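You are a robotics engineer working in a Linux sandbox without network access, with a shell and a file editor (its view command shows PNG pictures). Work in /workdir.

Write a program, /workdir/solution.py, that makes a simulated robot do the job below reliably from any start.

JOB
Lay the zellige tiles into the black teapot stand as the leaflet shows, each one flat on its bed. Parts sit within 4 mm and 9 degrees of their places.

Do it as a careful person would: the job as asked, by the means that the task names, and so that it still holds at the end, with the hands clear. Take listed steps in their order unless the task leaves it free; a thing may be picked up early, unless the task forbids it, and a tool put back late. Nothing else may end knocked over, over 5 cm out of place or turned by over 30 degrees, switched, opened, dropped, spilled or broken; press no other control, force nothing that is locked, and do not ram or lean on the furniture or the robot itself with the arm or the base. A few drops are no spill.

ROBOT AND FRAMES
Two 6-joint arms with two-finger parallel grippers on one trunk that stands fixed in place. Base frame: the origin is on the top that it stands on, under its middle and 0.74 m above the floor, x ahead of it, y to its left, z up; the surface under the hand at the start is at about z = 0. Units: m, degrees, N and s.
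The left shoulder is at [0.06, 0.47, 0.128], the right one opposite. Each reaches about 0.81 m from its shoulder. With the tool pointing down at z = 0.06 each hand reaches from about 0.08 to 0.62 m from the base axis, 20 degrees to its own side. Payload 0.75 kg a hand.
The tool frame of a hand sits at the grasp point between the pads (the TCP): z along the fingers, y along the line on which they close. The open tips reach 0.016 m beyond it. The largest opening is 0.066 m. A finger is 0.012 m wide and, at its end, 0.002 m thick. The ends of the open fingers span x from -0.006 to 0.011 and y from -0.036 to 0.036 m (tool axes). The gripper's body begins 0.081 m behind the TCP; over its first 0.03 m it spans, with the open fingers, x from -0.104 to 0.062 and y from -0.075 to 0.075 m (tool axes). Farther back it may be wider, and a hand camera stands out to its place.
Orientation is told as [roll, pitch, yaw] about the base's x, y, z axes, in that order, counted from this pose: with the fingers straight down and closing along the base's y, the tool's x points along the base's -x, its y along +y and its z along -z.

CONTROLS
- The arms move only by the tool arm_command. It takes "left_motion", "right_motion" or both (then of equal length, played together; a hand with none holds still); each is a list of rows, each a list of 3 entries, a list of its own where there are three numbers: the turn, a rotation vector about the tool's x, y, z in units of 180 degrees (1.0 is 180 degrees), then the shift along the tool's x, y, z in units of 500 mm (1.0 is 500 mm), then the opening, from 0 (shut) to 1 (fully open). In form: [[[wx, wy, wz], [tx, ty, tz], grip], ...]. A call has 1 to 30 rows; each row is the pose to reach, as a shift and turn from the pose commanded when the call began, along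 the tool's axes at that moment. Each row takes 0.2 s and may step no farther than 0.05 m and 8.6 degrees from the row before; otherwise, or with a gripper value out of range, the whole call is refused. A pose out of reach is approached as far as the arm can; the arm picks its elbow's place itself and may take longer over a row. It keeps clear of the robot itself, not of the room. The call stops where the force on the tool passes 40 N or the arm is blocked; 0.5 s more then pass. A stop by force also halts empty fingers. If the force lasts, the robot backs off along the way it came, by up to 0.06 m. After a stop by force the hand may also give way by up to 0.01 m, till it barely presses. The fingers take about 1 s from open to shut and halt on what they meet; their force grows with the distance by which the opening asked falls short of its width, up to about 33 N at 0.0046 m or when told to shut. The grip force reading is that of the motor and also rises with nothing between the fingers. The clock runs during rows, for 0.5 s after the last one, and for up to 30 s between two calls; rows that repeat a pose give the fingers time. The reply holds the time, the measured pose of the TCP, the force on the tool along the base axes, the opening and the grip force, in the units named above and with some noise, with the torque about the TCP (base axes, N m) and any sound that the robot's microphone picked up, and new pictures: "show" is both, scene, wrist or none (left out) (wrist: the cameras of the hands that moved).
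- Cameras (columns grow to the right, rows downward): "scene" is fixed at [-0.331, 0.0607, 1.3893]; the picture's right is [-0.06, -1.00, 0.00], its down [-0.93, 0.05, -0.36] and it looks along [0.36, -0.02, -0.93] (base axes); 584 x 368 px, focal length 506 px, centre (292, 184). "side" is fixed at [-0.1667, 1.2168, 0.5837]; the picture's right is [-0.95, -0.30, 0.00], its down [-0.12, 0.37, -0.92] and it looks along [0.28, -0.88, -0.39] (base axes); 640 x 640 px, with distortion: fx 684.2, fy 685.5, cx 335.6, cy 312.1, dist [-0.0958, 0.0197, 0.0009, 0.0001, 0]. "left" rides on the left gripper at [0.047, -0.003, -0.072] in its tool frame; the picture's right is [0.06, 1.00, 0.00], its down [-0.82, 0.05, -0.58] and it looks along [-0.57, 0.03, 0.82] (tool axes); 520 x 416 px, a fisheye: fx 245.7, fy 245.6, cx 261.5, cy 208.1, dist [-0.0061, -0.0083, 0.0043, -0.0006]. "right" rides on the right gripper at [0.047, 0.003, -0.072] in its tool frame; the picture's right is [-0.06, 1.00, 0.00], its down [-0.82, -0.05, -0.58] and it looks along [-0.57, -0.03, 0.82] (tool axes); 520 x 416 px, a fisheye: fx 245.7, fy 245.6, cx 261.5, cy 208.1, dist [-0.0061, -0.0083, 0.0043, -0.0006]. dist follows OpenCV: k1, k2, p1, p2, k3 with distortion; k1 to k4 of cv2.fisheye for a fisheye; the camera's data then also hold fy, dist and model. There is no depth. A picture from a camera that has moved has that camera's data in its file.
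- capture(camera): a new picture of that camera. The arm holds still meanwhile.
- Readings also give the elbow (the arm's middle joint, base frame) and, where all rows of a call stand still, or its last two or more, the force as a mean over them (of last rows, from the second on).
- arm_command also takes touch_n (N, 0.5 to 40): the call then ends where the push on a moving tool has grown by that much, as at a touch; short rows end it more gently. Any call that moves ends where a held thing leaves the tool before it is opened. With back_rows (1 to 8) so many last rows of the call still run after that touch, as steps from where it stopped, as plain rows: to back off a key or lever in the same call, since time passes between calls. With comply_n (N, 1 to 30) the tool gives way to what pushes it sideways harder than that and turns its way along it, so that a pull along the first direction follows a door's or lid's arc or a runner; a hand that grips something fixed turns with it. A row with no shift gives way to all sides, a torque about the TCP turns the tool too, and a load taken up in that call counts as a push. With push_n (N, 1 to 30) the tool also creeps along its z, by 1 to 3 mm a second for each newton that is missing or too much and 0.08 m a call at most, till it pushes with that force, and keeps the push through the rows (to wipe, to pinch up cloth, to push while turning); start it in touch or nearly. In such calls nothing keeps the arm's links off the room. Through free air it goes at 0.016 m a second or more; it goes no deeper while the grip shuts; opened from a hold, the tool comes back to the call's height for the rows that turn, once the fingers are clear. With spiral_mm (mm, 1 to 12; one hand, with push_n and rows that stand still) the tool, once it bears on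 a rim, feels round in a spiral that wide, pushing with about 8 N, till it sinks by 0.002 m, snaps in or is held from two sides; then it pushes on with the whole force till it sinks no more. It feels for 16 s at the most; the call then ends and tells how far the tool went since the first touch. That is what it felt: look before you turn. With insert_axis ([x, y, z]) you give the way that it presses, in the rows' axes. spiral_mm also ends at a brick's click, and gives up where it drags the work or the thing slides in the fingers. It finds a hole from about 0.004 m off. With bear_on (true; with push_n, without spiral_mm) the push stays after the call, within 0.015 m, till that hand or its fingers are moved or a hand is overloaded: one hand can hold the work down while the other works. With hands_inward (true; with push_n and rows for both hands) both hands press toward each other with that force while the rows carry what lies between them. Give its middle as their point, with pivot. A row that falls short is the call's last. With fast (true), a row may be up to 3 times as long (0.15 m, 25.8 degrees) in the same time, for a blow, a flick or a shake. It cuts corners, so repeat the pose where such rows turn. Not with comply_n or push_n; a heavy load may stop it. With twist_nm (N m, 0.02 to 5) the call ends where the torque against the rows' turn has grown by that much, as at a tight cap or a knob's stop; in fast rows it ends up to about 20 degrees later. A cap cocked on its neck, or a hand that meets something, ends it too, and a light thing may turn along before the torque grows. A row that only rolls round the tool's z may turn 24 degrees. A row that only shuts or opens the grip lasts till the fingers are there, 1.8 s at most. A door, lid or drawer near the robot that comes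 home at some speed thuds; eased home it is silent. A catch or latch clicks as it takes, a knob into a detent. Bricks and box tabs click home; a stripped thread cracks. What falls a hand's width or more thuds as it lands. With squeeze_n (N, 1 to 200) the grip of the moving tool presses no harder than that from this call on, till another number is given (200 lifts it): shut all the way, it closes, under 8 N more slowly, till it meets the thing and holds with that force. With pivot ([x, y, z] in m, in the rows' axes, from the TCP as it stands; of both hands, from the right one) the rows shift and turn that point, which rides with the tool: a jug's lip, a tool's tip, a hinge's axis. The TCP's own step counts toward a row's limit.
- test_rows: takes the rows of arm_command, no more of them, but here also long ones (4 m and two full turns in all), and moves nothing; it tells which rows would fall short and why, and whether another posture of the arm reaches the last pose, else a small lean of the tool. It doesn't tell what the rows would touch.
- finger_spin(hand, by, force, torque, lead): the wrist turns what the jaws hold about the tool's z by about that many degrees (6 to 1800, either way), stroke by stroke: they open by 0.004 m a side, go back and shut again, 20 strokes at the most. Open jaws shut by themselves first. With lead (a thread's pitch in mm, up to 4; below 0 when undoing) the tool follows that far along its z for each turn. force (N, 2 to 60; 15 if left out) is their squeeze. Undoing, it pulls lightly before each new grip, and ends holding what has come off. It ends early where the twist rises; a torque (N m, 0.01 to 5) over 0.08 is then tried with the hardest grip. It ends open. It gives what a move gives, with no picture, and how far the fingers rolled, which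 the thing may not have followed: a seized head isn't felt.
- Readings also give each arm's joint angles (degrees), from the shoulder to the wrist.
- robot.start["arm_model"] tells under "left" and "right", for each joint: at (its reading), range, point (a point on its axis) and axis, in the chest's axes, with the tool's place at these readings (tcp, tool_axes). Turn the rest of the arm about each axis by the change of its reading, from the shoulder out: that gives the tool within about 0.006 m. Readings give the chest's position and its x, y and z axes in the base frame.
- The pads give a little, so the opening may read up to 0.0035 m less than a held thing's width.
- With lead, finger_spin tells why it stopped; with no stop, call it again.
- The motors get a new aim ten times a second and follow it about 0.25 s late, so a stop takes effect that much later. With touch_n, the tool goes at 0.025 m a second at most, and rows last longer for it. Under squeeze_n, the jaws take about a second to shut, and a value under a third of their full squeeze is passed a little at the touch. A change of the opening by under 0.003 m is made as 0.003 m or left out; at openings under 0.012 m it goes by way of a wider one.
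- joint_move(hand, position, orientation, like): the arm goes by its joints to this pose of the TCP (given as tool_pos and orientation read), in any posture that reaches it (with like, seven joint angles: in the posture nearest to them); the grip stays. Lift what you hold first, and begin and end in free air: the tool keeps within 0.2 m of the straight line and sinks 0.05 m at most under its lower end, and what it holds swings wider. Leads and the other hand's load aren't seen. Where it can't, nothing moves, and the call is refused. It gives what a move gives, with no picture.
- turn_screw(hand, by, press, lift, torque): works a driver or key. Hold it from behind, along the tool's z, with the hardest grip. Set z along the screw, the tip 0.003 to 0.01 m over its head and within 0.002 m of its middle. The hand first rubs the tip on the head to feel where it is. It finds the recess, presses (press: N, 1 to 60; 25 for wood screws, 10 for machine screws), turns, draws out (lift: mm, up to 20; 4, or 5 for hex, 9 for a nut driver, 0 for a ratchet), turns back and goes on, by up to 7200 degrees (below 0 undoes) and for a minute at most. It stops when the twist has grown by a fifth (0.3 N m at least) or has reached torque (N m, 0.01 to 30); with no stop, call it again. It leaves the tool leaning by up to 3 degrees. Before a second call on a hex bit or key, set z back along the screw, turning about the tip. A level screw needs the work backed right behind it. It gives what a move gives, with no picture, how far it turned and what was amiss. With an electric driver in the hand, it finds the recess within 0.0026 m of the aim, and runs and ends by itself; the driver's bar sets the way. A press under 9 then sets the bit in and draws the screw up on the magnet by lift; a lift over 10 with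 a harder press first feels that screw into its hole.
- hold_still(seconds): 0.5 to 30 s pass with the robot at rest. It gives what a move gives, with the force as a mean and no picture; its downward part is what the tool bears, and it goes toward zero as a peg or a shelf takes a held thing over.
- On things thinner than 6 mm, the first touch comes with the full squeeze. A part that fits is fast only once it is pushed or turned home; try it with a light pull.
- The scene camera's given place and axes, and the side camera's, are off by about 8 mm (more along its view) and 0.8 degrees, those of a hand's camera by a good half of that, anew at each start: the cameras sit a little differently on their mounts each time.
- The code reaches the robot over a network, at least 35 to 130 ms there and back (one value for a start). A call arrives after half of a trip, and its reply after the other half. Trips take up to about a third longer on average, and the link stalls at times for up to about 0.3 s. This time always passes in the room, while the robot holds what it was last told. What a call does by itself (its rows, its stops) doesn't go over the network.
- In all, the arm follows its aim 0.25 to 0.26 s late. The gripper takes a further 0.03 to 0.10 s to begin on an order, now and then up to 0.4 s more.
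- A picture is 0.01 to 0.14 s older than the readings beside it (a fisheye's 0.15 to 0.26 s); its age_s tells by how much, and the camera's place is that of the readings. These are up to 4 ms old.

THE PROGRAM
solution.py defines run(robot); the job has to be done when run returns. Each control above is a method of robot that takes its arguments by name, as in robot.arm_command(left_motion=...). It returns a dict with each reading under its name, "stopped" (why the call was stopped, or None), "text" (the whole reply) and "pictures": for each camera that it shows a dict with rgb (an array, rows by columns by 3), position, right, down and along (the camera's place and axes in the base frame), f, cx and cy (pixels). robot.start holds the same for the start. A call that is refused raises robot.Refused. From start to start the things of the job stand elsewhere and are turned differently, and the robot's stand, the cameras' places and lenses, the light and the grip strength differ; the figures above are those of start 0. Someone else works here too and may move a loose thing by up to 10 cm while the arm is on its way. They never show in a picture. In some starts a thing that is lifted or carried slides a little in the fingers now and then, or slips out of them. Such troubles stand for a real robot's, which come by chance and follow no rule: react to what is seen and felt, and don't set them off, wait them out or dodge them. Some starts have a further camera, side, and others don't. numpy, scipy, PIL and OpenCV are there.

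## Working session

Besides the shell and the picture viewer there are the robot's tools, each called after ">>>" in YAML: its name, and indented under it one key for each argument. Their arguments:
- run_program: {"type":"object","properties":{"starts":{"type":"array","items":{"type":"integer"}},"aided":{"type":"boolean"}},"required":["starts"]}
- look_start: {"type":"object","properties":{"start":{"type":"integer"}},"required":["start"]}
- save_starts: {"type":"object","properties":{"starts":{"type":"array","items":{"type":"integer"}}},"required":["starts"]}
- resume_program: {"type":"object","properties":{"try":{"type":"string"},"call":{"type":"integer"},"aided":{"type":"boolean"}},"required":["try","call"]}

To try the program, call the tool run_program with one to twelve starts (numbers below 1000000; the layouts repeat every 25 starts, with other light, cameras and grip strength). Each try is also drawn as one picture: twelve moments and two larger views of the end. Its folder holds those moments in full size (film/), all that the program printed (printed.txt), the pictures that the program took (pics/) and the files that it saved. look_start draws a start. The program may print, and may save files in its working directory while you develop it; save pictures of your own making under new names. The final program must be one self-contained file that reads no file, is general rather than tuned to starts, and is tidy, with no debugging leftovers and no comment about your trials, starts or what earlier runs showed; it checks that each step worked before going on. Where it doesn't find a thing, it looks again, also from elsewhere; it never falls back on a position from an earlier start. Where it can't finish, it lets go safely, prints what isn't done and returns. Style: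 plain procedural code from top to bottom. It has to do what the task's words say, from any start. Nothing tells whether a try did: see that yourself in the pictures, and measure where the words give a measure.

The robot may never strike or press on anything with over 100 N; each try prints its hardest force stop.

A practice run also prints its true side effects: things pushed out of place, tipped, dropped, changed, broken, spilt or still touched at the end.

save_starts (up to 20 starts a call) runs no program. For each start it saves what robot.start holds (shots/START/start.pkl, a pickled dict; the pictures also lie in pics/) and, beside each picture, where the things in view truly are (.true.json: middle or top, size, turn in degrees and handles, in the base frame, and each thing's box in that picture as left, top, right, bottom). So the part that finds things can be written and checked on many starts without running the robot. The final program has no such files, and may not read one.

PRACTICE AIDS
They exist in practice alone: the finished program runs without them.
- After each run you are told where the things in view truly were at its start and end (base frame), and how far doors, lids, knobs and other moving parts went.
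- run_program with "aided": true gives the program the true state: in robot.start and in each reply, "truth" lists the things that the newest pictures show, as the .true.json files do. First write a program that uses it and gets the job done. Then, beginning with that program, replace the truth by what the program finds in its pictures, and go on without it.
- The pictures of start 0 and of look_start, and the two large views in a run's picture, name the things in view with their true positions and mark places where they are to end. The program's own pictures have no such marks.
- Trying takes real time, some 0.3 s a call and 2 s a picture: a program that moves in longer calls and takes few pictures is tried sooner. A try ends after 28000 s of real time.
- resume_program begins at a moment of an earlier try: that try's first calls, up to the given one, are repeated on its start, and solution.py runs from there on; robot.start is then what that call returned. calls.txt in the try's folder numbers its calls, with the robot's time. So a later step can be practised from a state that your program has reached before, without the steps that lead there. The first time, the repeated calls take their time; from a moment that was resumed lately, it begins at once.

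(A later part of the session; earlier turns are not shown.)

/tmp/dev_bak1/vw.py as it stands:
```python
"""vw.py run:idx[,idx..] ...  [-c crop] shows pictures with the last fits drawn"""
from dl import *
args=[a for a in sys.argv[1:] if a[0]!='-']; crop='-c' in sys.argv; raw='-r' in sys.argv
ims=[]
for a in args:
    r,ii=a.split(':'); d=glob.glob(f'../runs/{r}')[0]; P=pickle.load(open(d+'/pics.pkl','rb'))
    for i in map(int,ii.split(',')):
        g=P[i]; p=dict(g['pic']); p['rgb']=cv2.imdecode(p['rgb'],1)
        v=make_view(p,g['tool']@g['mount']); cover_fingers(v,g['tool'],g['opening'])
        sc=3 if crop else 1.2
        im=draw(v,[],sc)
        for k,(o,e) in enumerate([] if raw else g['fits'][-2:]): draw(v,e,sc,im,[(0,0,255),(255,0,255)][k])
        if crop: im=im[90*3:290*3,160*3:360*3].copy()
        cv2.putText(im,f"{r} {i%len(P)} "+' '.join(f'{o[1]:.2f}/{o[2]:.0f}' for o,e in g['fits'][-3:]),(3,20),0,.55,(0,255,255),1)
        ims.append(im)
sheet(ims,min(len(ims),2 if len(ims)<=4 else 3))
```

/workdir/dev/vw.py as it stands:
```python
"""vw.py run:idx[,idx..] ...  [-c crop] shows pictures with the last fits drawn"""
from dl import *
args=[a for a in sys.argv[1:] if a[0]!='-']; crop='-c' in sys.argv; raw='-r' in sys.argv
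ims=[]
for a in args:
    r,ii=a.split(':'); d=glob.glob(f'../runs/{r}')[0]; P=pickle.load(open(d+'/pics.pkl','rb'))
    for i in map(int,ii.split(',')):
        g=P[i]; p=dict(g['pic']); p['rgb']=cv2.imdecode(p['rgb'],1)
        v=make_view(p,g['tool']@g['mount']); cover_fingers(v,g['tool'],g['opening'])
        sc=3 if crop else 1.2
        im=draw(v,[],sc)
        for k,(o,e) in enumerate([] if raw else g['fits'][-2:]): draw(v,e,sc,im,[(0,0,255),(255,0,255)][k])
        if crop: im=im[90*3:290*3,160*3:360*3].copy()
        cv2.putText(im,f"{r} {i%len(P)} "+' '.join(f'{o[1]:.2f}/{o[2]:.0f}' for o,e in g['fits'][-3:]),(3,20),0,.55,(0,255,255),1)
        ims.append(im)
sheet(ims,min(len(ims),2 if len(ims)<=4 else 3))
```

>>> run_program:
  starts: [1,3,4,6,8,9,10,11,13,14,15,16]
  aided: true

```text
start 1: the program ran to its end; ended at 934 s after 567 calls; force stops 0; side effects: none; picture: runs/020_start1/film.png
truly, at the start (base frame, m): teapot stand middle [0.29, -0.035, 0.013], turned -86.0 degrees; star tile middle [0.108, -0.058, 0.008], turned 139.0 degrees; petal tile middle [0.2, 0.226, 0.008], turned -172.0 degrees; diamond tile middle [0.384, 0.498, 0.008], turned -40.0 degrees; diamond tile middle [0.237, 0.445, 0.008], turned 57.0 degrees; petal tile middle [0.404, 0.144, 0.008], turned 86.0 degrees; diamond tile middle [0.421, -0.266, 0.008], turned 13.0 degrees; diamond tile middle [0.312, -0.335, 0.008], turned -171.0 degrees; diamond tile middle [0.333, 0.144, 0.008], turned 5.0 degrees; petal tile middle [0.225, -0.282, 0.008], turned 123.0 degrees; diamond tile middle [0.217, 0.159, 0.008], turned -11.0 degrees; petal tile middle [0.35, 0.277, 0.008], turned 117.0 degrees; diamond tile middle [0.14, -0.277, 0.008], turned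 19.0 degrees; diamond tile middle [0.339, -0.27, 0.008], turned -37.0 degrees; petal tile middle [0.435, -0.343, 0.008], turned -32.0 degrees; petal tile middle [0.452, -0.472, 0.008], turned 176.0 degrees
truly, at the end (base frame, m): teapot stand middle [0.29, -0.035, 0.013], turned -86.0 degrees; star tile middle [0.29, -0.035, 0.025], turned 93.0 degrees; petal tile middle [0.27, 0.007, 0.025], turned 116.0 degrees; diamond tile middle [0.335, -0.074, 0.025], turned -42.0 degrees; diamond tile middle [0.248, 0.004, 0.025], turned -41.0 degrees; petal tile middle [0.246, -0.019, 0.025], turned 162.0 degrees; diamond tile middle [0.348, -0.033, 0.025], turned 3.0 degrees; diamond tile middle [0.253, -0.077, 0.025], turned -131.0 degrees; diamond tile middle [0.231, -0.039, 0.025], turned 4.0 degrees; petal tile middle [0.336, -0.051, 0.025], turned -19.0 degrees; diamond tile middle [0.286, 0.024, 0.025], turned -86.0 degrees; petal tile middle [0.312, -0.079, 0.025], turned -63.0 degrees; diamond tile middle [0.295, -0.096, 0.025], turned 94.0 degrees; diamond tile middle [0.33, 0.01, 0.025], turned 49.0 degrees; petal tile middle [0.305, 0.01, 0.025], turned 71.0 degrees; petal tile middle [0.249, -0.055, 0.025], turned -154.0 degrees
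laid 17 cpu 37 setbacks 0

start 3: the program ran to its end; ended at 923 s after 564 calls; force stops 0; side effects: none; picture: runs/020_start3/film.png
truly, at the start (base frame, m): teapot stand middle [0.33, 0.022, 0.013], turned -159.0 degrees; star tile middle [0.134, -0.244, 0.008], turned -1.0 degrees; petal tile middle [0.097, 0.136, 0.008], turned 89.0 degrees; diamond tile middle [0.395, 0.253, 0.008], turned 109.0 degrees; diamond tile middle [0.369, 0.421, 0.008], turned -130.0 degrees; petal tile middle [0.457, 0.256, 0.008], turned -156.0 degrees; diamond tile middle [0.443, -0.306, 0.008], turned 67.0 degrees; diamond tile middle [0.152, -0.083, 0.008], turned -15.0 degrees; diamond tile middle [0.231, 0.22, 0.008], turned 94.0 degrees; petal tile middle [0.186, -0.165, 0.008], turned -176.0 degrees; diamond tile middle [0.374, 0.495, 0.008], turned -122.0 degrees; petal tile middle [0.265, 0.35, 0.008], turned 81.0 degrees; diamond tile middle [0.446, -0.149, 0.008], turned 19.0 degrees; diamond tile middle [0.403, -0.475, 0.008], turned 144.0 degrees; petal tile middle [0.52, -0.206, 0.008], turned 40.0 degrees; petal tile middle [0.219, -0.286, 0.008], turned 36.0 degrees
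truly, at the end (base frame, m): teapot stand middle [0.33, 0.022, 0.013], turned -159.0 degrees; star tile middle [0.328, 0.024, 0.025], turned 21.0 degrees; petal tile middle [0.364, 0.055, 0.025], turned 44.0 degrees; diamond tile middle [0.353, 0.076, 0.025], turned 65.0 degrees; diamond tile middle [0.385, 0.045, 0.025], turned -159.0 degrees; petal tile middle [0.33, 0.07, 0.025], turned 89.0 degrees; diamond tile middle [0.307, -0.029, 0.025], turned 68.0 degrees; diamond tile middle [0.35, -0.033, 0.025], turned -67.0 degrees; diamond tile middle [0.308, 0.076, 0.025], turned 112.0 degrees; petal tile middle [0.328, -0.024, 0.025], turned -91.0 degrees; diamond tile middle [0.275, 0.046, 0.025], turned 157.0 degrees; petal tile middle [0.296, 0.057, 0.025], turned 134.0 degrees; diamond tile middle [0.384, -0.001, 0.025], turned -23.0 degrees; diamond tile middle [0.275, 0.002, 0.025], turned -159.0 degrees; petal tile middle [0.376, 0.021, 0.025], turned -1.0 degrees; petal tile middle [0.296, -0.01, 0.025], turned -136.0 degrees
laid 17 cpu 36 setbacks 0

start 4: the program ran to its end; ended at 936 s after 565 calls; force stops 0; side effects: none; picture: runs/020_start4/film.png
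truly, at the start (base frame, m): teapot stand middle [0.285, 0.1, 0.013], turned -90.0 degrees; star tile middle [0.137, -0.053, 0.008], turned 5.0 degrees; petal tile middle [0.267, 0.279, 0.008], turned 21.0 degrees; diamond tile middle [0.373, 0.578, 0.008], turned 118.0 degrees; diamond tile middle [0.553, 0.501, 0.008], turned 53.0 degrees; petal tile middle [0.057, 0.131, 0.008], turned 104.0 degrees; diamond tile middle [0.336, -0.303, 0.008], turned 67.0 degrees; diamond tile middle [0.45, -0.266, 0.008], turned -85.0 degrees; diamond tile middle [0.375, 0.256, 0.008], turned -140.0 degrees; petal tile middle [0.458, -0.175, 0.008], turned 44.0 degrees; diamond tile middle [0.168, 0.378, 0.008], turned -169.0 degrees; petal tile middle [0.215, 0.605, 0.008], turned 150.0 degrees; diamond tile middle [0.366, -0.158, 0.008], turned 52.0 degrees; diamond tile middle [0.061, -0.123, 0.008], turned 94.0 degrees; petal tile middle [0.282, -0.21, 0.008], turned -147.0 degrees; petal tile middle [0.235, -0.124, 0.008], turned -41.0 degrees
truly, at the end (base frame, m): teapot stand middle [0.285, 0.1, 0.013], turned -90.0 degrees; star tile middle [0.286, 0.1, 0.025], turned -1.0 degrees; petal tile middle [0.304, 0.057, 0.025], turned -67.0 degrees; diamond tile middle [0.284, 0.158, 0.025], turned 90.0 degrees; diamond tile middle [0.327, 0.059, 0.025], turned -45.0 degrees; petal tile middle [0.242, 0.118, 0.025], turned 158.0 degrees; diamond tile middle [0.286, 0.043, 0.025], turned 90.0 degrees; diamond tile middle [0.243, 0.057, 0.025], turned -135.0 degrees; diamond tile middle [0.244, 0.142, 0.025], turned 135.0 degrees; petal tile middle [0.301, 0.145, 0.025], turned 68.0 degrees; diamond tile middle [0.327, 0.141, 0.025], turned -134.0 degrees; petal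 tile middle [0.329, 0.119, 0.025], turned 23.0 degrees; diamond tile middle [0.228, 0.1, 0.025], turned 0.0 degrees; diamond tile middle [0.344, 0.1, 0.025], turned -179.0 degrees; petal tile middle [0.266, 0.055, 0.025], turned -112.0 degrees; petal tile middle [0.268, 0.144, 0.025], turned 112.0 degrees
laid 17 cpu 38 setbacks 1

start 6: the program ran to its end; ended at 981 s after 604 calls; force stops 0; side effects: none; picture: runs/020_start6/film.png
truly, at the start (base frame, m): teapot stand middle [0.29, -0.104, 0.013], turned -91.0 degrees; star tile middle [0.094, -0.18, 0.008], turned 38.0 degrees; petal tile middle [0.287, 0.292, 0.008], turned 104.0 degrees; diamond tile middle [0.116, 0.142, 0.008], turned 78.0 degrees; diamond tile middle [0.466, 0.291, 0.008], turned 115.0 degrees; petal tile middle [0.279, 0.095, 0.008], turned -85.0 degrees; diamond tile middle [0.262, -0.467, 0.008], turned -32.0 degrees; diamond tile middle [0.169, -0.265, 0.008], turned 139.0 degrees; diamond tile middle [0.445, -0.111, 0.008], turned 15.0 degrees; petal tile middle [0.441, -0.48, 0.008], turned -98.0 degrees; diamond tile middle [0.401, 0.187, 0.008], turned 172.0 degrees; petal tile middle [0.104, 0.327, 0.008], turned 108.0 degrees; diamond tile middle [0.354, -0.288, 0.008], turned 148.0 degrees; diamond tile middle [0.103, -0.313, 0.008], turned 94.0 degrees; petal tile middle [0.22, -0.585, 0.008], turned -58.0 degrees; petal tile middle [0.258, -0.32, 0.008], turned 127.0 degrees
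truly, at the end (base frame, m): teapot stand middle [0.29, -0.104, 0.013], turned -91.0 degrees; star tile middle [0.29, -0.104, 0.025], turned 45.0 degrees; petal tile middle [0.272, -0.062, 0.025], turned 112.0 degrees; diamond tile middle [0.29, -0.162, 0.025], turned -91.0 degrees; diamond tile middle [0.249, -0.064, 0.025], turned 134.0 degrees; petal tile middle [0.246, -0.087, 0.025], turned 157.0 degrees; diamond tile middle [0.348, -0.105, 0.025], turned -1.0 degrees; diamond tile middle [0.29, -0.046, 0.025], turned 90.0 degrees; diamond tile middle [0.248, -0.145, 0.025], turned 45.0 degrees; petal tile middle [0.271, -0.148, 0.025], turned -113.0 degrees; diamond tile middle [0.33, -0.146, 0.025], turned 136.0 degrees; petal tile middle [0.308, -0.148, 0.025], turned -68.0 degrees; diamond tile middle [0.331, -0.063, 0.025], turned -138.0 degrees; diamond tile middle [0.232, -0.104, 0.025], turned 0.0 degrees; petal tile middle [0.308, -0.062, 0.025], turned 67.0 degrees; petal tile middle [0.333, -0.087, 0.025], turned 21.0 degrees
laid 17 cpu 38 setbacks 2

start 8: the program ran to its end; ended at 945 s after 588 calls; force stops 0; side effects: none; picture: runs/020_start8/film.png
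truly, at the start (base frame, m): teapot stand middle [0.285, -0.1, 0.013], turned -90.0 degrees; star tile middle [0.233, -0.443, 0.008], turned 175.0 degrees; petal tile middle [0.062, 0.247, 0.008], turned 136.0 degrees; diamond tile middle [0.34, 0.104, 0.008], turned 173.0 degrees; diamond tile middle [0.262, -0.278, 0.008], turned 58.0 degrees; petal tile middle [0.225, 0.084, 0.008], turned 174.0 degrees; diamond tile middle [0.195, -0.332, 0.008], turned -97.0 degrees; diamond tile middle [0.476, -0.484, 0.008], turned -172.0 degrees; diamond tile middle [0.475, 0.162, 0.008], turned -101.0 degrees; petal tile middle [0.191, -0.565, 0.008], turned -114.0 degrees; diamond tile middle [0.284, 0.166, 0.008], turned -76.0 degrees; petal tile middle [0.189, 0.149, 0.008], turned -168.0 degrees; diamond tile middle [0.245, -0.349, 0.008], turned 98.0 degrees; diamond tile middle [0.042, -0.321, 0.008], turned -82.0 degrees; petal tile middle [0.442, -0.268, 0.008], turned -152.0 degrees; petal tile middle [0.435, -0.326, 0.008], turned -172.0 degrees
truly, at the end (base frame, m): teapot stand middle [0.285, -0.1, 0.013], turned -90.0 degrees; star tile middle [0.286, -0.1, 0.025], turned -90.0 degrees; petal tile middle [0.267, -0.055, 0.025], turned 113.0 degrees; diamond tile middle [0.34, 0.104, 0.008], turned 173.0 degrees; diamond tile middle [0.262, -0.278, 0.008], turned 58.0 degrees; petal tile middle [0.242, -0.081, 0.025], turned 158.0 degrees; diamond tile middle [0.195, -0.332, 0.008], turned -97.0 degrees; diamond tile middle [0.476, -0.484, 0.008], turned -172.0 degrees; diamond tile middle [0.475, 0.162, 0.008], turned -101.0 degrees; petal tile middle [0.511, -0.288, 0.011], turned -41.0 degrees; diamond tile middle [0.284, 0.166, 0.008], turned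 -76.0 degrees; petal tile middle [0.303, -0.144, 0.025], turned -67.0 degrees; diamond tile middle [0.245, -0.349, 0.008], turned 98.0 degrees; diamond tile middle [0.042, -0.321, 0.008], turned -82.0 degrees; petal tile middle [0.266, -0.143, 0.025], turned -113.0 degrees; petal tile middle [0.329, -0.082, 0.025], turned 22.0 degrees
laid 8 cpu 34 setbacks 5

start 9: the program ran to its end; ended at 944 s after 560 calls; force stops 0; side effects: none; picture: runs/020_start9/film.png
truly, at the start (base frame, m): teapot stand middle [0.285, 0.1, 0.013], turned -90.0 degrees; star tile middle [0.144, -0.149, 0.008], turned 141.0 degrees; petal tile middle [0.378, 0.601, 0.008], turned -104.0 degrees; diamond tile middle [0.127, 0.161, 0.008], turned -41.0 degrees; diamond tile middle [0.308, 0.248, 0.008], turned -131.0 degrees; petal tile middle [0.387, 0.269, 0.008], turned -140.0 degrees; diamond tile middle [0.332, -0.364, 0.008], turned 164.0 degrees; diamond tile middle [0.464, 0.183, 0.008], turned -16.0 degrees; diamond tile middle [0.131, 0.303, 0.008], turned -56.0 degrees; petal tile middle [0.244, -0.087, 0.008], turned -118.0 degrees; diamond tile middle [0.565, 0.45, 0.008], turned -98.0 degrees; petal tile middle [0.417, 0.347, 0.008], turned -167.0 degrees; diamond tile middle [0.35, -0.046, 0.008], turned -9.0 degrees; diamond tile middle [0.26, -0.269, 0.008], turned 86.0 degrees; petal tile middle [0.087, -0.243, 0.008], turned 138.0 degrees; petal tile middle [0.333, -0.287, 0.008], turned -147.0 degrees
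truly, at the end (base frame, m): teapot stand middle [0.255, 0.054, 0.013], turned -90.0 degrees; star tile middle [0.255, 0.054, 0.025], turned 135.0 degrees; petal tile middle [0.3, 0.073, 0.025], turned 23.0 degrees; diamond tile middle [0.297, 0.013, 0.025], turned -44.0 degrees; diamond tile middle [0.254, 0.112, 0.025], turned -91.0 degrees; petal tile middle [0.212, 0.072, 0.025], turned 157.0 degrees; diamond tile middle [0.214, 0.013, 0.025], turned -135.0 degrees; diamond tile middle [0.297, 0.095, 0.025], turned 46.0 degrees; diamond tile middle [0.212, 0.096, 0.025], turned -46.0 degrees; petal tile middle [0.237, 0.011, 0.025], turned -112.0 degrees; diamond tile middle [0.313, 0.054, 0.025], turned 179.0 degrees; petal tile middle [0.235, 0.096, 0.025], turned 113.0 degrees; diamond tile middle [0.255, -0.005, 0.025], turned 91.0 degrees; diamond tile middle [0.197, 0.054, 0.025], turned -180.0 degrees; petal tile middle [0.299, 0.037, 0.025], turned -22.0 degrees; petal tile middle [0.272, 0.012, 0.025], turned -68.0 degrees
laid 17 cpu 46 setbacks 0

start 10: the program ran to its end; ended at 1054 s after 648 calls; force stops 0; side effects: none; picture: runs/020_start10/film.png
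truly, at the start (base frame, m): teapot stand middle [0.221, 0.127, 0.013], turned 112.0 degrees; star tile middle [0.183, -0.076, 0.008], turned -90.0 degrees; petal tile middle [0.306, 0.325, 0.008], turned -10.0 degrees; diamond tile middle [0.169, 0.557, 0.008], turned -177.0 degrees; diamond tile middle [0.091, 0.334, 0.008], turned -175.0 degrees; petal tile middle [0.328, 0.458, 0.008], turned 56.0 degrees; diamond tile middle [0.247, -0.182, 0.008], turned 30.0 degrees; diamond tile middle [0.321, -0.086, 0.008], turned -90.0 degrees; diamond tile middle [0.492, 0.484, 0.008], turned 80.0 degrees; petal tile middle [0.275, -0.263, 0.008], turned -27.0 degrees; diamond tile middle [0.191, 0.419, 0.008], turned -175.0 degrees; petal tile middle [0.265, 0.641, 0.008], turned 77.0 degrees; diamond tile middle [0.331, -0.206, 0.008], turned 169.0 degrees; diamond tile middle [0.184, -0.337, 0.008], turned -97.0 degrees; petal tile middle [0.397, 0.003, 0.008], turned -180.0 degrees; petal tile middle [0.11, -0.189, 0.008], turned -37.0 degrees
truly, at the end (base frame, m): teapot stand middle [0.221, 0.127, 0.013], turned 112.0 degrees; star tile middle [0.221, 0.127, 0.025], turned -67.0 degrees; petal tile middle [0.255, 0.096, 0.025], turned -45.0 degrees; diamond tile middle [0.199, 0.179, 0.025], turned 113.0 degrees; diamond tile middle [0.276, 0.149, 0.025], turned -159.0 degrees; petal tile middle [0.27, 0.127, 0.025], turned -3.0 degrees; diamond tile middle [0.167, 0.105, 0.025], turned 22.0 degrees; diamond tile middle [0.243, 0.073, 0.025], turned -68.0 degrees; diamond tile middle [0.276, 0.105, 0.025], turned -23.0 degrees; petal tile middle [0.222, 0.173, 0.025], turned 89.0 degrees; diamond tile middle [0.168, 0.15, 0.025], turned 156.0 degrees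; petal tile middle [0.19, 0.093, 0.025], turned -136.0 degrees; diamond tile middle [0.199, 0.071, 0.025], turned -113.0 degrees; diamond tile middle [0.244, 0.18, 0.025], turned 67.0 degrees; petal tile middle [0.174, 0.128, 0.025], turned -180.0 degrees; petal tile middle [0.189, 0.16, 0.025], turned 135.0 degrees
laid 17 cpu 40 setbacks 3

start 11: the program ran to its end; ended at 881 s after 528 calls; force stops 0; side effects: none; picture: runs/020_start11/film.png
truly, at the start (base frame, m): teapot stand middle [0.31, -0.029, 0.013], turned -95.0 degrees; star tile middle [0.444, -0.214, 0.008], turned -172.0 degrees; petal tile middle [0.299, 0.232, 0.008], turned -129.0 degrees; diamond tile middle [0.404, 0.328, 0.008], turned -32.0 degrees; diamond tile middle [0.142, -0.041, 0.008], turned -125.0 degrees; petal tile middle [0.267, 0.435, 0.008], turned -65.0 degrees; diamond tile middle [0.575, -0.323, 0.008], turned -147.0 degrees; diamond tile middle [0.043, -0.17, 0.008], turned 167.0 degrees; diamond tile middle [0.309, 0.371, 0.008], turned 23.0 degrees; petal tile middle [0.205, -0.189, 0.008], turned 174.0 degrees; diamond tile middle [0.454, 0.145, 0.008], turned -73.0 degrees; petal tile middle [0.454, 0.483, 0.008], turned -145.0 degrees; diamond tile middle [0.408, -0.398, 0.008], turned -10.0 degrees; diamond tile middle [0.123, -0.244, 0.008], turned 31.0 degrees; petal tile middle [0.32, -0.368, 0.008], turned -85.0 degrees; petal tile middle [0.287, -0.204, 0.008], turned -83.0 degrees
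truly, at the end (base frame, m): teapot stand middle [0.31, -0.029, 0.013], turned -95.0 degrees; star tile middle [0.31, -0.03, 0.025], turned 175.0 degrees; petal tile middle [0.355, -0.015, 0.025], turned 18.0 degrees; diamond tile middle [0.315, 0.029, 0.025], turned -96.0 degrees; diamond tile middle [0.368, -0.035, 0.025], turned 175.0 degrees; petal tile middle [0.268, -0.007, 0.025], turned 151.0 degrees; diamond tile middle [0.251, -0.025, 0.025], turned 175.0 degrees; diamond tile middle [0.347, -0.074, 0.025], turned 130.0 degrees; diamond tile middle [0.271, 0.015, 0.025], turned -50.0 degrees; petal tile middle [0.35, -0.051, 0.025], turned -28.0 degrees; diamond tile middle [0.355, 0.009, 0.025], turned -140.0 degrees; petal tile middle [0.293, 0.015, 0.025], turned 108.0 degrees; diamond tile middle [0.265, -0.067, 0.025], turned 39.0 degrees; diamond tile middle [0.305, -0.088, 0.025], turned 85.0 degrees; petal tile middle [0.287, -0.071, 0.025], turned -118.0 degrees; petal tile middle [0.266, -0.043, 0.025], turned -165.0 degrees
laid 17 cpu 34 setbacks 0

start 13: the program ran to its end; ended at 347 s after 137 calls; force stops 0; side effects: none; picture: runs/020_start13/film.png
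truly, at the start (base frame, m): teapot stand middle [0.333, -0.002, 0.013], turned -73.0 degrees; star tile middle [0.142, 0.1, 0.008], turned 67.0 degrees; petal tile middle [0.248, 0.256, 0.008], turned -106.0 degrees; diamond tile middle [0.152, 0.306, 0.008], turned 28.0 degrees; diamond tile middle [0.324, 0.255, 0.008], turned 13.0 degrees; petal tile middle [0.076, 0.18, 0.008], turned -164.0 degrees; diamond tile middle [0.357, -0.35, 0.008], turned -107.0 degrees; diamond tile middle [0.078, -0.345, 0.008], turned 152.0 degrees; diamond tile middle [0.466, 0.224, 0.008], turned 27.0 degrees; petal tile middle [0.13, -0.003, 0.008], turned 107.0 degrees; diamond tile middle [0.185, 0.212, 0.008], turned 165.0 degrees; petal tile middle [0.548, 0.407, 0.008], turned 126.0 degrees; diamond tile middle [0.319, -0.184, 0.008], turned -174.0 degrees; diamond tile middle [0.194, -0.322, 0.008], turned -115.0 degrees; petal tile middle [0.3, -0.322, 0.008], turned -28.0 degrees; petal tile middle [0.226, -0.198, 0.008], turned -79.0 degrees
truly, at the end (base frame, m): teapot stand middle [0.333, -0.002, 0.013], turned -73.0 degrees; star tile middle [0.225, 0.037, 0.025], turned 87.0 degrees; petal tile middle [0.248, 0.256, 0.008], turned -106.0 degrees; diamond tile middle [0.152, 0.306, 0.008], turned 28.0 degrees; diamond tile middle [0.324, 0.255, 0.008], turned 13.0 degrees; petal tile middle [0.076, 0.18, 0.008], turned -164.0 degrees; diamond tile middle [0.357, -0.35, 0.008], turned -107.0 degrees; diamond tile middle [0.078, -0.345, 0.008], turned 152.0 degrees; diamond tile middle [0.466, 0.224, 0.008], turned 27.0 degrees; petal tile middle [0.13, -0.003, 0.008], turned 107.0 degrees; diamond tile middle [0.185, 0.212, 0.008], turned 165.0 degrees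; petal tile middle [0.548, 0.407, 0.008], turned 126.0 degrees; diamond tile middle [0.319, -0.184, 0.008], turned -174.0 degrees; diamond tile middle [0.194, -0.322, 0.008], turned -115.0 degrees; petal tile middle [0.3, -0.322, 0.008], turned -28.0 degrees; petal tile middle [0.226, -0.198, 0.008], turned -79.0 degrees
laid 0 cpu 24 setbacks 1

start 14: the program ran to its end; ended at 1000 s after 646 calls; force stops 0; side effects: none; picture: runs/020_start14/film.png
truly, at the start (base frame, m): teapot stand middle [0.228, -0.001, 0.013], turned -168.0 degrees; star tile middle [0.033, -0.322, 0.008], turned -24.0 degrees; petal tile middle [0.323, 0.193, 0.008], turned 138.0 degrees; diamond tile middle [0.333, 0.373, 0.008], turned -94.0 degrees; diamond tile middle [0.396, -0.02, 0.008], turned -91.0 degrees; petal tile middle [0.475, 0.414, 0.008], turned -44.0 degrees; diamond tile middle [0.208, -0.178, 0.008], turned 102.0 degrees; diamond tile middle [0.364, -0.199, 0.008], turned -86.0 degrees; diamond tile middle [0.194, 0.299, 0.008], turned 128.0 degrees; petal tile middle [0.15, -0.216, 0.008], turned 177.0 degrees; diamond tile middle [0.207, 0.188, 0.008], turned 19.0 degrees; petal tile middle [0.255, 0.614, 0.008], turned -37.0 degrees; diamond tile middle [0.052, 0.085, 0.008], turned -57.0 degrees; diamond tile middle [-0.035, -0.106, 0.008], turned 9.0 degrees; petal tile middle [0.284, -0.357, 0.008], turned -59.0 degrees; petal tile middle [0.243, -0.259, 0.008], turned 70.0 degrees
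truly, at the end (base frame, m): teapot stand middle [0.228, -0.001, 0.013], turned -168.0 degrees; star tile middle [0.228, -0.002, 0.025], turned -32.0 degrees; petal tile middle [0.201, 0.039, 0.025], turned 125.0 degrees; diamond tile middle [0.214, 0.056, 0.025], turned -77.0 degrees; diamond tile middle [0.284, 0.01, 0.025], turned -167.0 degrees; petal tile middle [0.22, -0.048, 0.025], turned -100.0 degrees; diamond tile middle [0.197, -0.049, 0.025], turned 58.0 degrees; diamond tile middle [0.24, -0.059, 0.025], turned -77.0 degrees; diamond tile middle [0.179, 0.032, 0.025], turned 147.0 degrees; petal tile middle [0.182, 0.009, 0.025], turned 169.0 degrees; diamond tile middle [0.276, -0.032, 0.025], turned -32.0 degrees; petal tile middle [0.254, -0.039, 0.025], turned -55.0 degrees; diamond tile middle [0.258, 0.048, 0.025], turned -121.0 degrees; diamond tile middle [0.17, -0.012, 0.025], turned 13.0 degrees; petal tile middle [0.236, 0.046, 0.025], turned 81.0 degrees; petal tile middle [0.266, 0.027, 0.025], turned 35.0 degrees
laid 17 cpu 38 setbacks 1

start 15: the program ran to its end; ended at 1031 s after 602 calls; force stops 0; side effects: none; picture: runs/020_start15/film.png
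truly, at the start (base frame, m): teapot stand middle [0.285, 0.1, 0.013], turned -90.0 degrees; star tile middle [0.092, -0.265, 0.008], turned -31.0 degrees; petal tile middle [0.378, 0.476, 0.008], turned -174.0 degrees; diamond tile middle [0.295, 0.371, 0.008], turned 3.0 degrees; diamond tile middle [0.212, 0.363, 0.008], turned -129.0 degrees; petal tile middle [0.415, 0.263, 0.008], turned 172.0 degrees; diamond tile middle [0.381, -0.276, 0.008], turned -43.0 degrees; diamond tile middle [0.108, 0.093, 0.008], turned -95.0 degrees; diamond tile middle [0.242, 0.423, 0.008], turned 11.0 degrees; petal tile middle [0.515, -0.171, 0.008], turned 93.0 degrees; diamond tile middle [0.105, 0.271, 0.008], turned 77.0 degrees; petal tile middle [0.313, 0.447, 0.008], turned -83.0 degrees; diamond tile middle [0.385, -0.159, 0.008], turned -45.0 degrees; diamond tile middle [0.401, -0.045, 0.008], turned 149.0 degrees; petal tile middle [0.343, -0.357, 0.008], turned -171.0 degrees; petal tile middle [0.221, -0.064, 0.008], turned -47.0 degrees
truly, at the end (base frame, m): teapot stand middle [0.285, 0.1, 0.013], turned -90.0 degrees; star tile middle [0.285, 0.101, 0.025], turned 45.0 degrees; petal tile middle [0.268, 0.143, 0.025], turned 112.0 degrees; diamond tile middle [0.243, 0.142, 0.025], turned -44.0 degrees; diamond tile middle [0.343, 0.1, 0.025], turned 0.0 degrees; petal tile middle [0.329, 0.083, 0.025], turned -22.0 degrees; diamond tile middle [0.244, 0.059, 0.025], turned 44.0 degrees; diamond tile middle [0.285, 0.042, 0.025], turned -90.0 degrees; diamond tile middle [0.327, 0.058, 0.025], turned -46.0 degrees; petal tile middle [0.303, 0.144, 0.025], turned 68.0 degrees; diamond tile middle [0.284, 0.159, 0.025], turned 89.0 degrees; petal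 tile middle [0.33, 0.118, 0.025], turned 23.0 degrees; diamond tile middle [0.226, 0.099, 0.025], turned 0.0 degrees; diamond tile middle [0.327, 0.143, 0.025], turned -137.0 degrees; petal tile middle [0.267, 0.058, 0.025], turned -113.0 degrees; petal tile middle [0.302, 0.055, 0.025], turned -68.0 degrees
laid 17 cpu 39 setbacks 1

start 16: the program ran to its end; ended at 978 s after 552 calls; force stops 0; side effects: none; picture: runs/020_start16/film.png
truly, at the start (base frame, m): teapot stand middle [0.272, -0.129, 0.013], turned -84.0 degrees; star tile middle [0.464, -0.245, 0.008], turned -64.0 degrees; petal tile middle [0.129, 0.074, 0.008], turned 93.0 degrees; diamond tile middle [0.078, 0.115, 0.008], turned -108.0 degrees; diamond tile middle [0.362, 0.041, 0.008], turned -180.0 degrees; petal tile middle [0.145, 0.35, 0.008], turned 0.0 degrees; diamond tile middle [0.32, -0.525, 0.008], turned 84.0 degrees; diamond tile middle [0.055, -0.104, 0.008], turned 100.0 degrees; diamond tile middle [0.197, 0.063, 0.008], turned 170.0 degrees; petal tile middle [0.217, -0.597, 0.008], turned 131.0 degrees; diamond tile middle [0.316, 0.188, 0.008], turned -80.0 degrees; petal tile middle [0.313, 0.285, 0.008], turned 125.0 degrees; diamond tile middle [0.468, 0.005, 0.008], turned 158.0 degrees; diamond tile middle [0.426, -0.478, 0.008], turned 92.0 degrees; petal tile middle [0.273, -0.442, 0.008], turned -33.0 degrees; petal tile middle [0.469, -0.352, 0.008], turned -12.0 degrees
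truly, at the end (base frame, m): teapot stand middle [0.272, -0.129, 0.013], turned -84.0 degrees; star tile middle [0.272, -0.129, 0.025], turned -39.0 degrees; petal tile middle [0.314, -0.106, 0.025], turned 30.0 degrees; diamond tile middle [0.329, -0.125, 0.025], turned -176.0 degrees; diamond tile middle [0.214, -0.135, 0.025], turned -174.0 degrees; petal tile middle [0.227, -0.115, 0.025], turned 163.0 degrees; diamond tile middle [0.309, -0.084, 0.025], turned -130.0 degrees; diamond tile middle [0.267, -0.071, 0.025], turned 95.0 degrees; diamond tile middle [0.236, -0.176, 0.025], turned -130.0 degrees; petal tile middle [0.259, -0.174, 0.025], turned -108.0 degrees; diamond tile middle [0.228, -0.093, 0.025], turned -40.0 degrees; petal tile middle [0.295, -0.171, 0.025], turned -62.0 degrees; diamond tile middle [0.318, -0.168, 0.025], turned 141.0 degrees; diamond tile middle [0.278, -0.188, 0.025], turned 96.0 degrees; petal tile middle [0.317, -0.143, 0.025], turned -17.0 degrees; petal tile middle [0.25, -0.088, 0.025], turned 117.0 degrees
laid 17 cpu 40 setbacks 1
```

```bash
cd /workdir/runs; for d in 020_start*; do echo "== $d"; grep -E "PRINT|STOP|NOTE|Trace|Error" $d/log.txt | cut -c1-200; done; echo; grep -n "PRINT" -B14 -A12 020_start13/log.txt | cut -c1-170
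```

```text
== 020_start1
== 020_start10
PRINT call 220 the green tile is not where it was
  NOTE call 556 left hand out of reach, approached as far as the arm can row 14 (row 14: the arm would meet the robot's body; short by 0.011 m and 4.0 degrees)
PRINT call 556 the left arm was stopped: out of reach
  NOTE call 561 left hand out of reach, approached as far as the arm can row 14 (row 14: the arm would meet the robot's body; short by 0.004 m and 6.0 degrees)
  NOTE call 563 left hand would fall short row 1, 2, 3, 4, 5, 6 (row 1: the arm would meet the robot's body; short by 0.003 m and 0.0 degrees; no clear posture reaches the last pose f
  NOTE call 566 left hand would fall short row 2, 3, 4, 5, 6 (row 2: the arm would meet the robot's body; short by 0.014 m and 0.0 degrees; no clear posture reaches the last pose from
PRINT call 603 the fingers did not close on the white tile
== 020_start11
== 020_start13
  STOP call 56 stopped in row 11 (left hand): the held thing left the tool; the commanded pose is now the measured one | {'left_tool_pos': [0.276, 0.0005, 0.0771], 'left_grip_width': 0.0, 'right_tool_
PRINT call 56 the left arm was stopped: stopped in row 11 (left hand): the held thing left the tool; the commanded pose is now the measured one
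== 020_start14
  NOTE call 533 right hand out of reach, approached as far as the arm can row 15 (row 15: the arm would meet the robot's body; short by 0.014 m and 10.0 degrees)
  NOTE call 535 right hand out of reach, approached as far as the arm can row 1 (row 1: the arm would meet the robot's body; short by 0.004 m and 1.0 degrees)
  NOTE call 556 right hand out of reach, approached as far as the arm can row 2 (row 2: the arm would meet the robot's body; short by 0.008 m and 0.0 degrees)
PRINT call 594 the stand is not where it was
  NOTE call 606 right hand out of reach, approached as far as the arm can row 9 (row 9: joint 6 at its end (1 is at the shoulder); short by 0.007 m and 5.0 degrees)
  NOTE call 607 right hand out of reach, approached as far as the arm can row 1 (row 1: joint 6 at its end (1 is at the shoulder); short by 0.003 m and 3.0 degrees)
  NOTE call 608 right hand out of reach, approached as far as the arm can row 2 (row 2: joint 6 at its end (1 is at the shoulder); short by 0.003 m and 4.0 degrees)
== 020_start15
PRINT call 62 the star tile is not where it was
== 020_start16
PRINT call 183 the blue tile is not where it was
== 020_start3
== 020_start4
PRINT call 300 the green tile is not where it was
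== 020_start6
  STOP call 61 stopped in row 8 (right hand): the held thing left the tool; the commanded pose is now the measured one | {'left_tool_pos': [0.2953, 0.4648, 0.2527], 'left_grip_width': 0.0659, 'right_t
PRINT call 61 the right arm was stopped: stopped in row 8 (right hand): the held thing left the tool; the commanded pose is now the measured one
PRINT call 203 the blue tile is not where it was
== 020_start8
  NOTE call 298 right hand out of reach, approached as far as the arm can row 15 (row 15: the arm would meet the robot's body; short by 0.004 m and 2.0 degrees)
PRINT call 298 the right arm was stopped: out of reach
  NOTE call 304 right hand out of reach, approached as far as the arm can row 21 (row 21: the arm would meet the robot's body; short by 0.002 m and 4.0 degrees)
  NOTE call 306 right hand would fall short row 2, 5 (row 2: the arm would meet the robot's body; short by 0.004 m and 0.0 degrees; another posture of the arm reaches the last pose)
PRINT call 343 the fingers did not close on the green tile
  NOTE call 351 right hand out of reach, approached as far as the arm can row 19 (row 19: the arm would meet the robot's body; short by 0.006 m and 5.0 degrees)
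PRINT call 351 the right arm was stopped: out of reach
  NOTE call 357 right hand out of reach, approached as far as the arm can row 26 (row 26: the arm would meet the robot's body; short by 0.002 m and 4.0 degrees)
PRINT call 357 the right arm was stopped: out of reach
  NOTE call 363 right hand out of reach, approached as far as the arm can row 21 (row 21: the arm would meet the robot's body; short by 0.003 m and 6.0 degrees)
PRINT call 509 the green tile does not go down into its slot
  NOTE call 524 right hand out of reach, approached as far as the arm can row 11 (row 11: the arm is stretched; short by 0.005 m and 0.0 degrees)
== 020_start9

20-  pic 15 call 38 t=94 right tips [ 279.  -310.7  283.9] open 65.9
21-  pic 16 call 40 t=98 right tips [ 278.  -520.5  281.4] open 65.9
22-  pic 17 call 43 t=107 left tips [279.7 100.3 279.7] open 65.9
23-  pic 18 call 45 t=111 left tips [280.4 309.9 280.2] open 65.9
24-  pic 19 call 47 t=116 left tips [277.1 519.3 280.4] open 65.9
25-survey {'star': 1, 'blue': 4, 'green': 4, 'white': 8}
26-PLAN star left cost 0.4 [137.5 101.7  15.6] yaw 22 w 50 pitch 0 lean 0 direct True room 58
27-  pic 20 call 49 t=122 left tips [137.5 101.8  47.8] open 65.9
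28-    settle z 22.8 True 1 [ 1.3  0.3  0.8 -0.  -0.3  0.2] F [-0.4, -0.3, 2.5]
29-  pic 21 call 52 t=125 left tips [135.3 102.5  21.8] open 65.9
30-    settle z 18.5 True 0 [ 1.2  0.2 -3.3 -0.  -0.3  0.2] F [-0.6, -0.6, 3.0]
31-    settle z 4.5 True 1 [ 0.3  0.  -0.1  0.1 -0.1 -0.3] F [0.1, -0.6, 2.1]
32- take True [ 0.1  0.  -0.3 -0.   0.1  0. ] 50.5
33-  STOP call 56 stopped in row 11 (left hand): the held thing left the tool; the commanded pose is now the measured one | {'left_tool_pos': [0.276, 0.0005, 0.0771], 'le
34:PRINT call 56 the left arm was stopped: stopped in row 11 (left hand): the held thing left the tool; the commanded pose is now the measured one
35-RECOVER
36-  pic 22 call 63 t=149 right tips [324.3   0.7 126.4] open 65.9
37-   look_at_stand [327.6  -0.    0.    0.    0.   16.9] 0.75 570
38-  pic 23 call 65 t=153 right tips [328.1   0.9 130. ] open 65.9
39-   look_at_stand [327.6  -0.    0.    0.    0.   16.9] 0.77 571
40-  pic 24 call 67 t=157 right tips [329.4  -0.6 121.3] open 65.9
41-   look_at_stand [327.6  -0.    0.    0.    0.   16.9] 0.83 633
42-INSPECTED 0 s(-91.9,68.9,-20d,z25,t52)
43-  pic 25 call 70 t=167 left tips [272.3   9.8 177.8] open 65.5
44-  pic 26 call 72 t=172 left tips [273.4   9.9 171.7] open 65.5
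45-  pic 27 call 74 t=178 left tips [275.9  10.8 180.3] open 65.5
46-PLAN star None
```

```bash
cd /workdir/runs; grep -n "call 61 " -B3 -A12 020_start6/log.txt | cut -c1-170 | head -30; echo; grep -nE "PLAN|PRINT|RECOVER|stopover|INSPECTED|take " 020_start8/log.txt | cut -c1-150 | tail -48; cd ../dev; python vw.py -r 020_start13:22,23,24,25
```

```text
31-  pic 23 call 57 t=138 right tips [  96.9 -179.4   25.5] open 65.9
32-    settle z 20.8 True 1 [-0.  -0.6 -0.3  0.2  0.1 -0.2] F [-0.9, 1.4, 2.2]
33-    settle z 6.8 True 1 [ 0.6  0.1 -0.   0.2  0.1 -0.2] F [0.4, 0.5, 3.6]
34:  STOP call 61 stopped in row 8 (right hand): the held thing left the tool; the commanded pose is now the measured one | {'left_tool_pos': [0.2953, 0.4648, 0.2527], 'l
35:PRINT call 61 the right arm was stopped: stopped in row 8 (right hand): the held thing left the tool; the commanded pose is now the measured one
36-RECOVER
37-  pic 24 call 67 t=152 right tips [  96.5 -180.3  180.3] open 65.9
38-PLAN star right cost 0.0 [  95.  -180.6   16.8] yaw 2 w 50 pitch 0 lean 0 direct True room 95
39-  pic 25 call 69 t=154 right tips [  94.9 -181.5   50.1] open 65.9
40-    settle z 24.9 True 1 [-0.   1.7  0.8  0.2 -0.2  0.3] F [1.2, 1.0, 2.4]
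41-  pic 26 call 72 t=157 right tips [  94.4 -182.8   24. ] open 65.9
42-    settle z 20.9 True 0 [ 0.1  1.9 -3.1  0.2 -0.2  0.2] F [0.4, 0.7, 2.1]
43-    settle z 6.9 True 5 [0.7 1.3 0.6 0.3 0.3 0.1] F [0.6, -0.1, 1.6]
44- take True [-2.  -0.  -0.5  0.  -0.4  0. ] 50.7
45-  pic 27 call 81 t=170 right tips [ 294.1 -109.4   51. ] open 50.3
46-   held d [ 0.1 -0.3  1.5 -0.3 -0.3  0.2] 0.73 n6 tile [ 295.2 -107.7   60. ]
47-   stand d [-0.   0.1  0.1  0.6  0.4  0.1] 0.72 458

28:PLAN star right cost 0.1 [ 239.8 -442.8   16.4] yaw 41 w 50 pitch 0 lean 0 direct True room 17
34: take True [-0.8 -0.  -0.3 -0.  -0.3  0. ] 50.2
53:PLAN blue right cost 0.4 [ 314.1 -508.5   15.5] yaw 172 w 22 pitch 0 lean 0 direct True room 80
59: take True [-1.1  0.  -1.3  0.  -0.3  0. ] 20.8
78:PLAN blue right cost 0.6 [ 441.3 -322.3   16.2] yaw -171 w 22 pitch 0 lean 0 direct True room 205
84: take True [ 0.7  0.  -1.3  0.   0.1  0. ] 20.8
103:PLAN blue left cost 0.8 [ 61.9 246.2  16.1] yaw 137 w 22 pitch 0 lean 0 direct True room 54
109: take True [-0.5  0.  -1.3  0.   0.   0. ] 20.8
128:PLAN blue left cost 7.3 [190.2 150.   16. ] yaw -167 w 22 pitch 0 lean 0 direct False room 140
134: take True [-1.   0.  -0.4  0.  -0.1  0. ] 20.8
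135: stopover [140.  60.  16.   0.   0.  90.]
138:PLAN blue right cost 0.7 [139.7  60.2  16. ] yaw 90 w 22 pitch 0 lean 0 direct True room 54
144: take True [ 0.3  0.  -0.6  0.  -0.7  0. ] 20.8
163:PLAN green right cost 2.6 [ 448.  -266.1   15.5] yaw -151 w 22 pitch 10 lean 0 direct True room 238
169: take True [-0.6  0.  -0.7  0.   0.  -0. ] 21.1
188:PLAN green left cost 2.9 [258.8 257.   15.9] yaw 37 w 22 pitch 10 lean 0 direct True room 105
190: take False  37.0
191:PLAN green left cost 2.7 [257.1 253.8  15.9] yaw -142 w 22 pitch 10 lean 0 direct True room 100
197: take True [ 1.3  0.   0.1  0.  -0.2  0. ] 20.8
216:PLAN green left cost 2.8 [227.5  84.3  16. ] yaw 175 w 22 pitch 10 lean 0 direct True room 121
222: take True [-0.2  0.  -0.6  0.  -0.2 -0. ] 20.8
241:PLAN green right cost 6.0 [ 199.6 -563.8   15.6] yaw -112 w 22 pitch 0 lean 0 direct True room 1
243:PRINT call 298 the right arm was stopped: out of reach
244:RECOVER
245:PLAN green right cost 5.9 [ 199.6 -563.8   15.6] yaw -112 w 22 pitch 0 lean 0 direct True room 1
249: take False  37.0
250:PLAN green right cost 11.4 [ 198.6 -564.6   15.1] yaw -113 w 44 pitch 10 lean 0 direct False room 17
256:PRINT call 343 the fingers did not close on the green tile
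257:RECOVER
259:PLAN green right cost 7.0 [ 198.1 -569.5   15.4] yaw -103 w 22 pitch 10 lean 0 direct True room 9
261:PRINT call 351 the right arm was stopped: out of reach
262:RECOVER
263:PLAN green right cost 9.9 [ 198.1 -569.5   15.4] yaw -103 w 22 pitch 0 lean 0 direct True room 1
265:PRINT call 357 the right arm was stopped: out of reach
266:RECOVER
267:PLAN green right cost 11.3 [ 198.1 -569.5   15.4] yaw -103 w 22 pitch 10 lean 0 direct True room 2
274: take True [-0.7  0.   6.4  0.   1.   0. ] 21.1
314:PRINT call 509 the green tile does not go down into its slot
315:RECOVER
316: stopover [ 440. -180.   16.    0.    0.  -45.]
320:PLAN green None
336:PLAN green None
337:PLAN green None
353:PLAN green None
```

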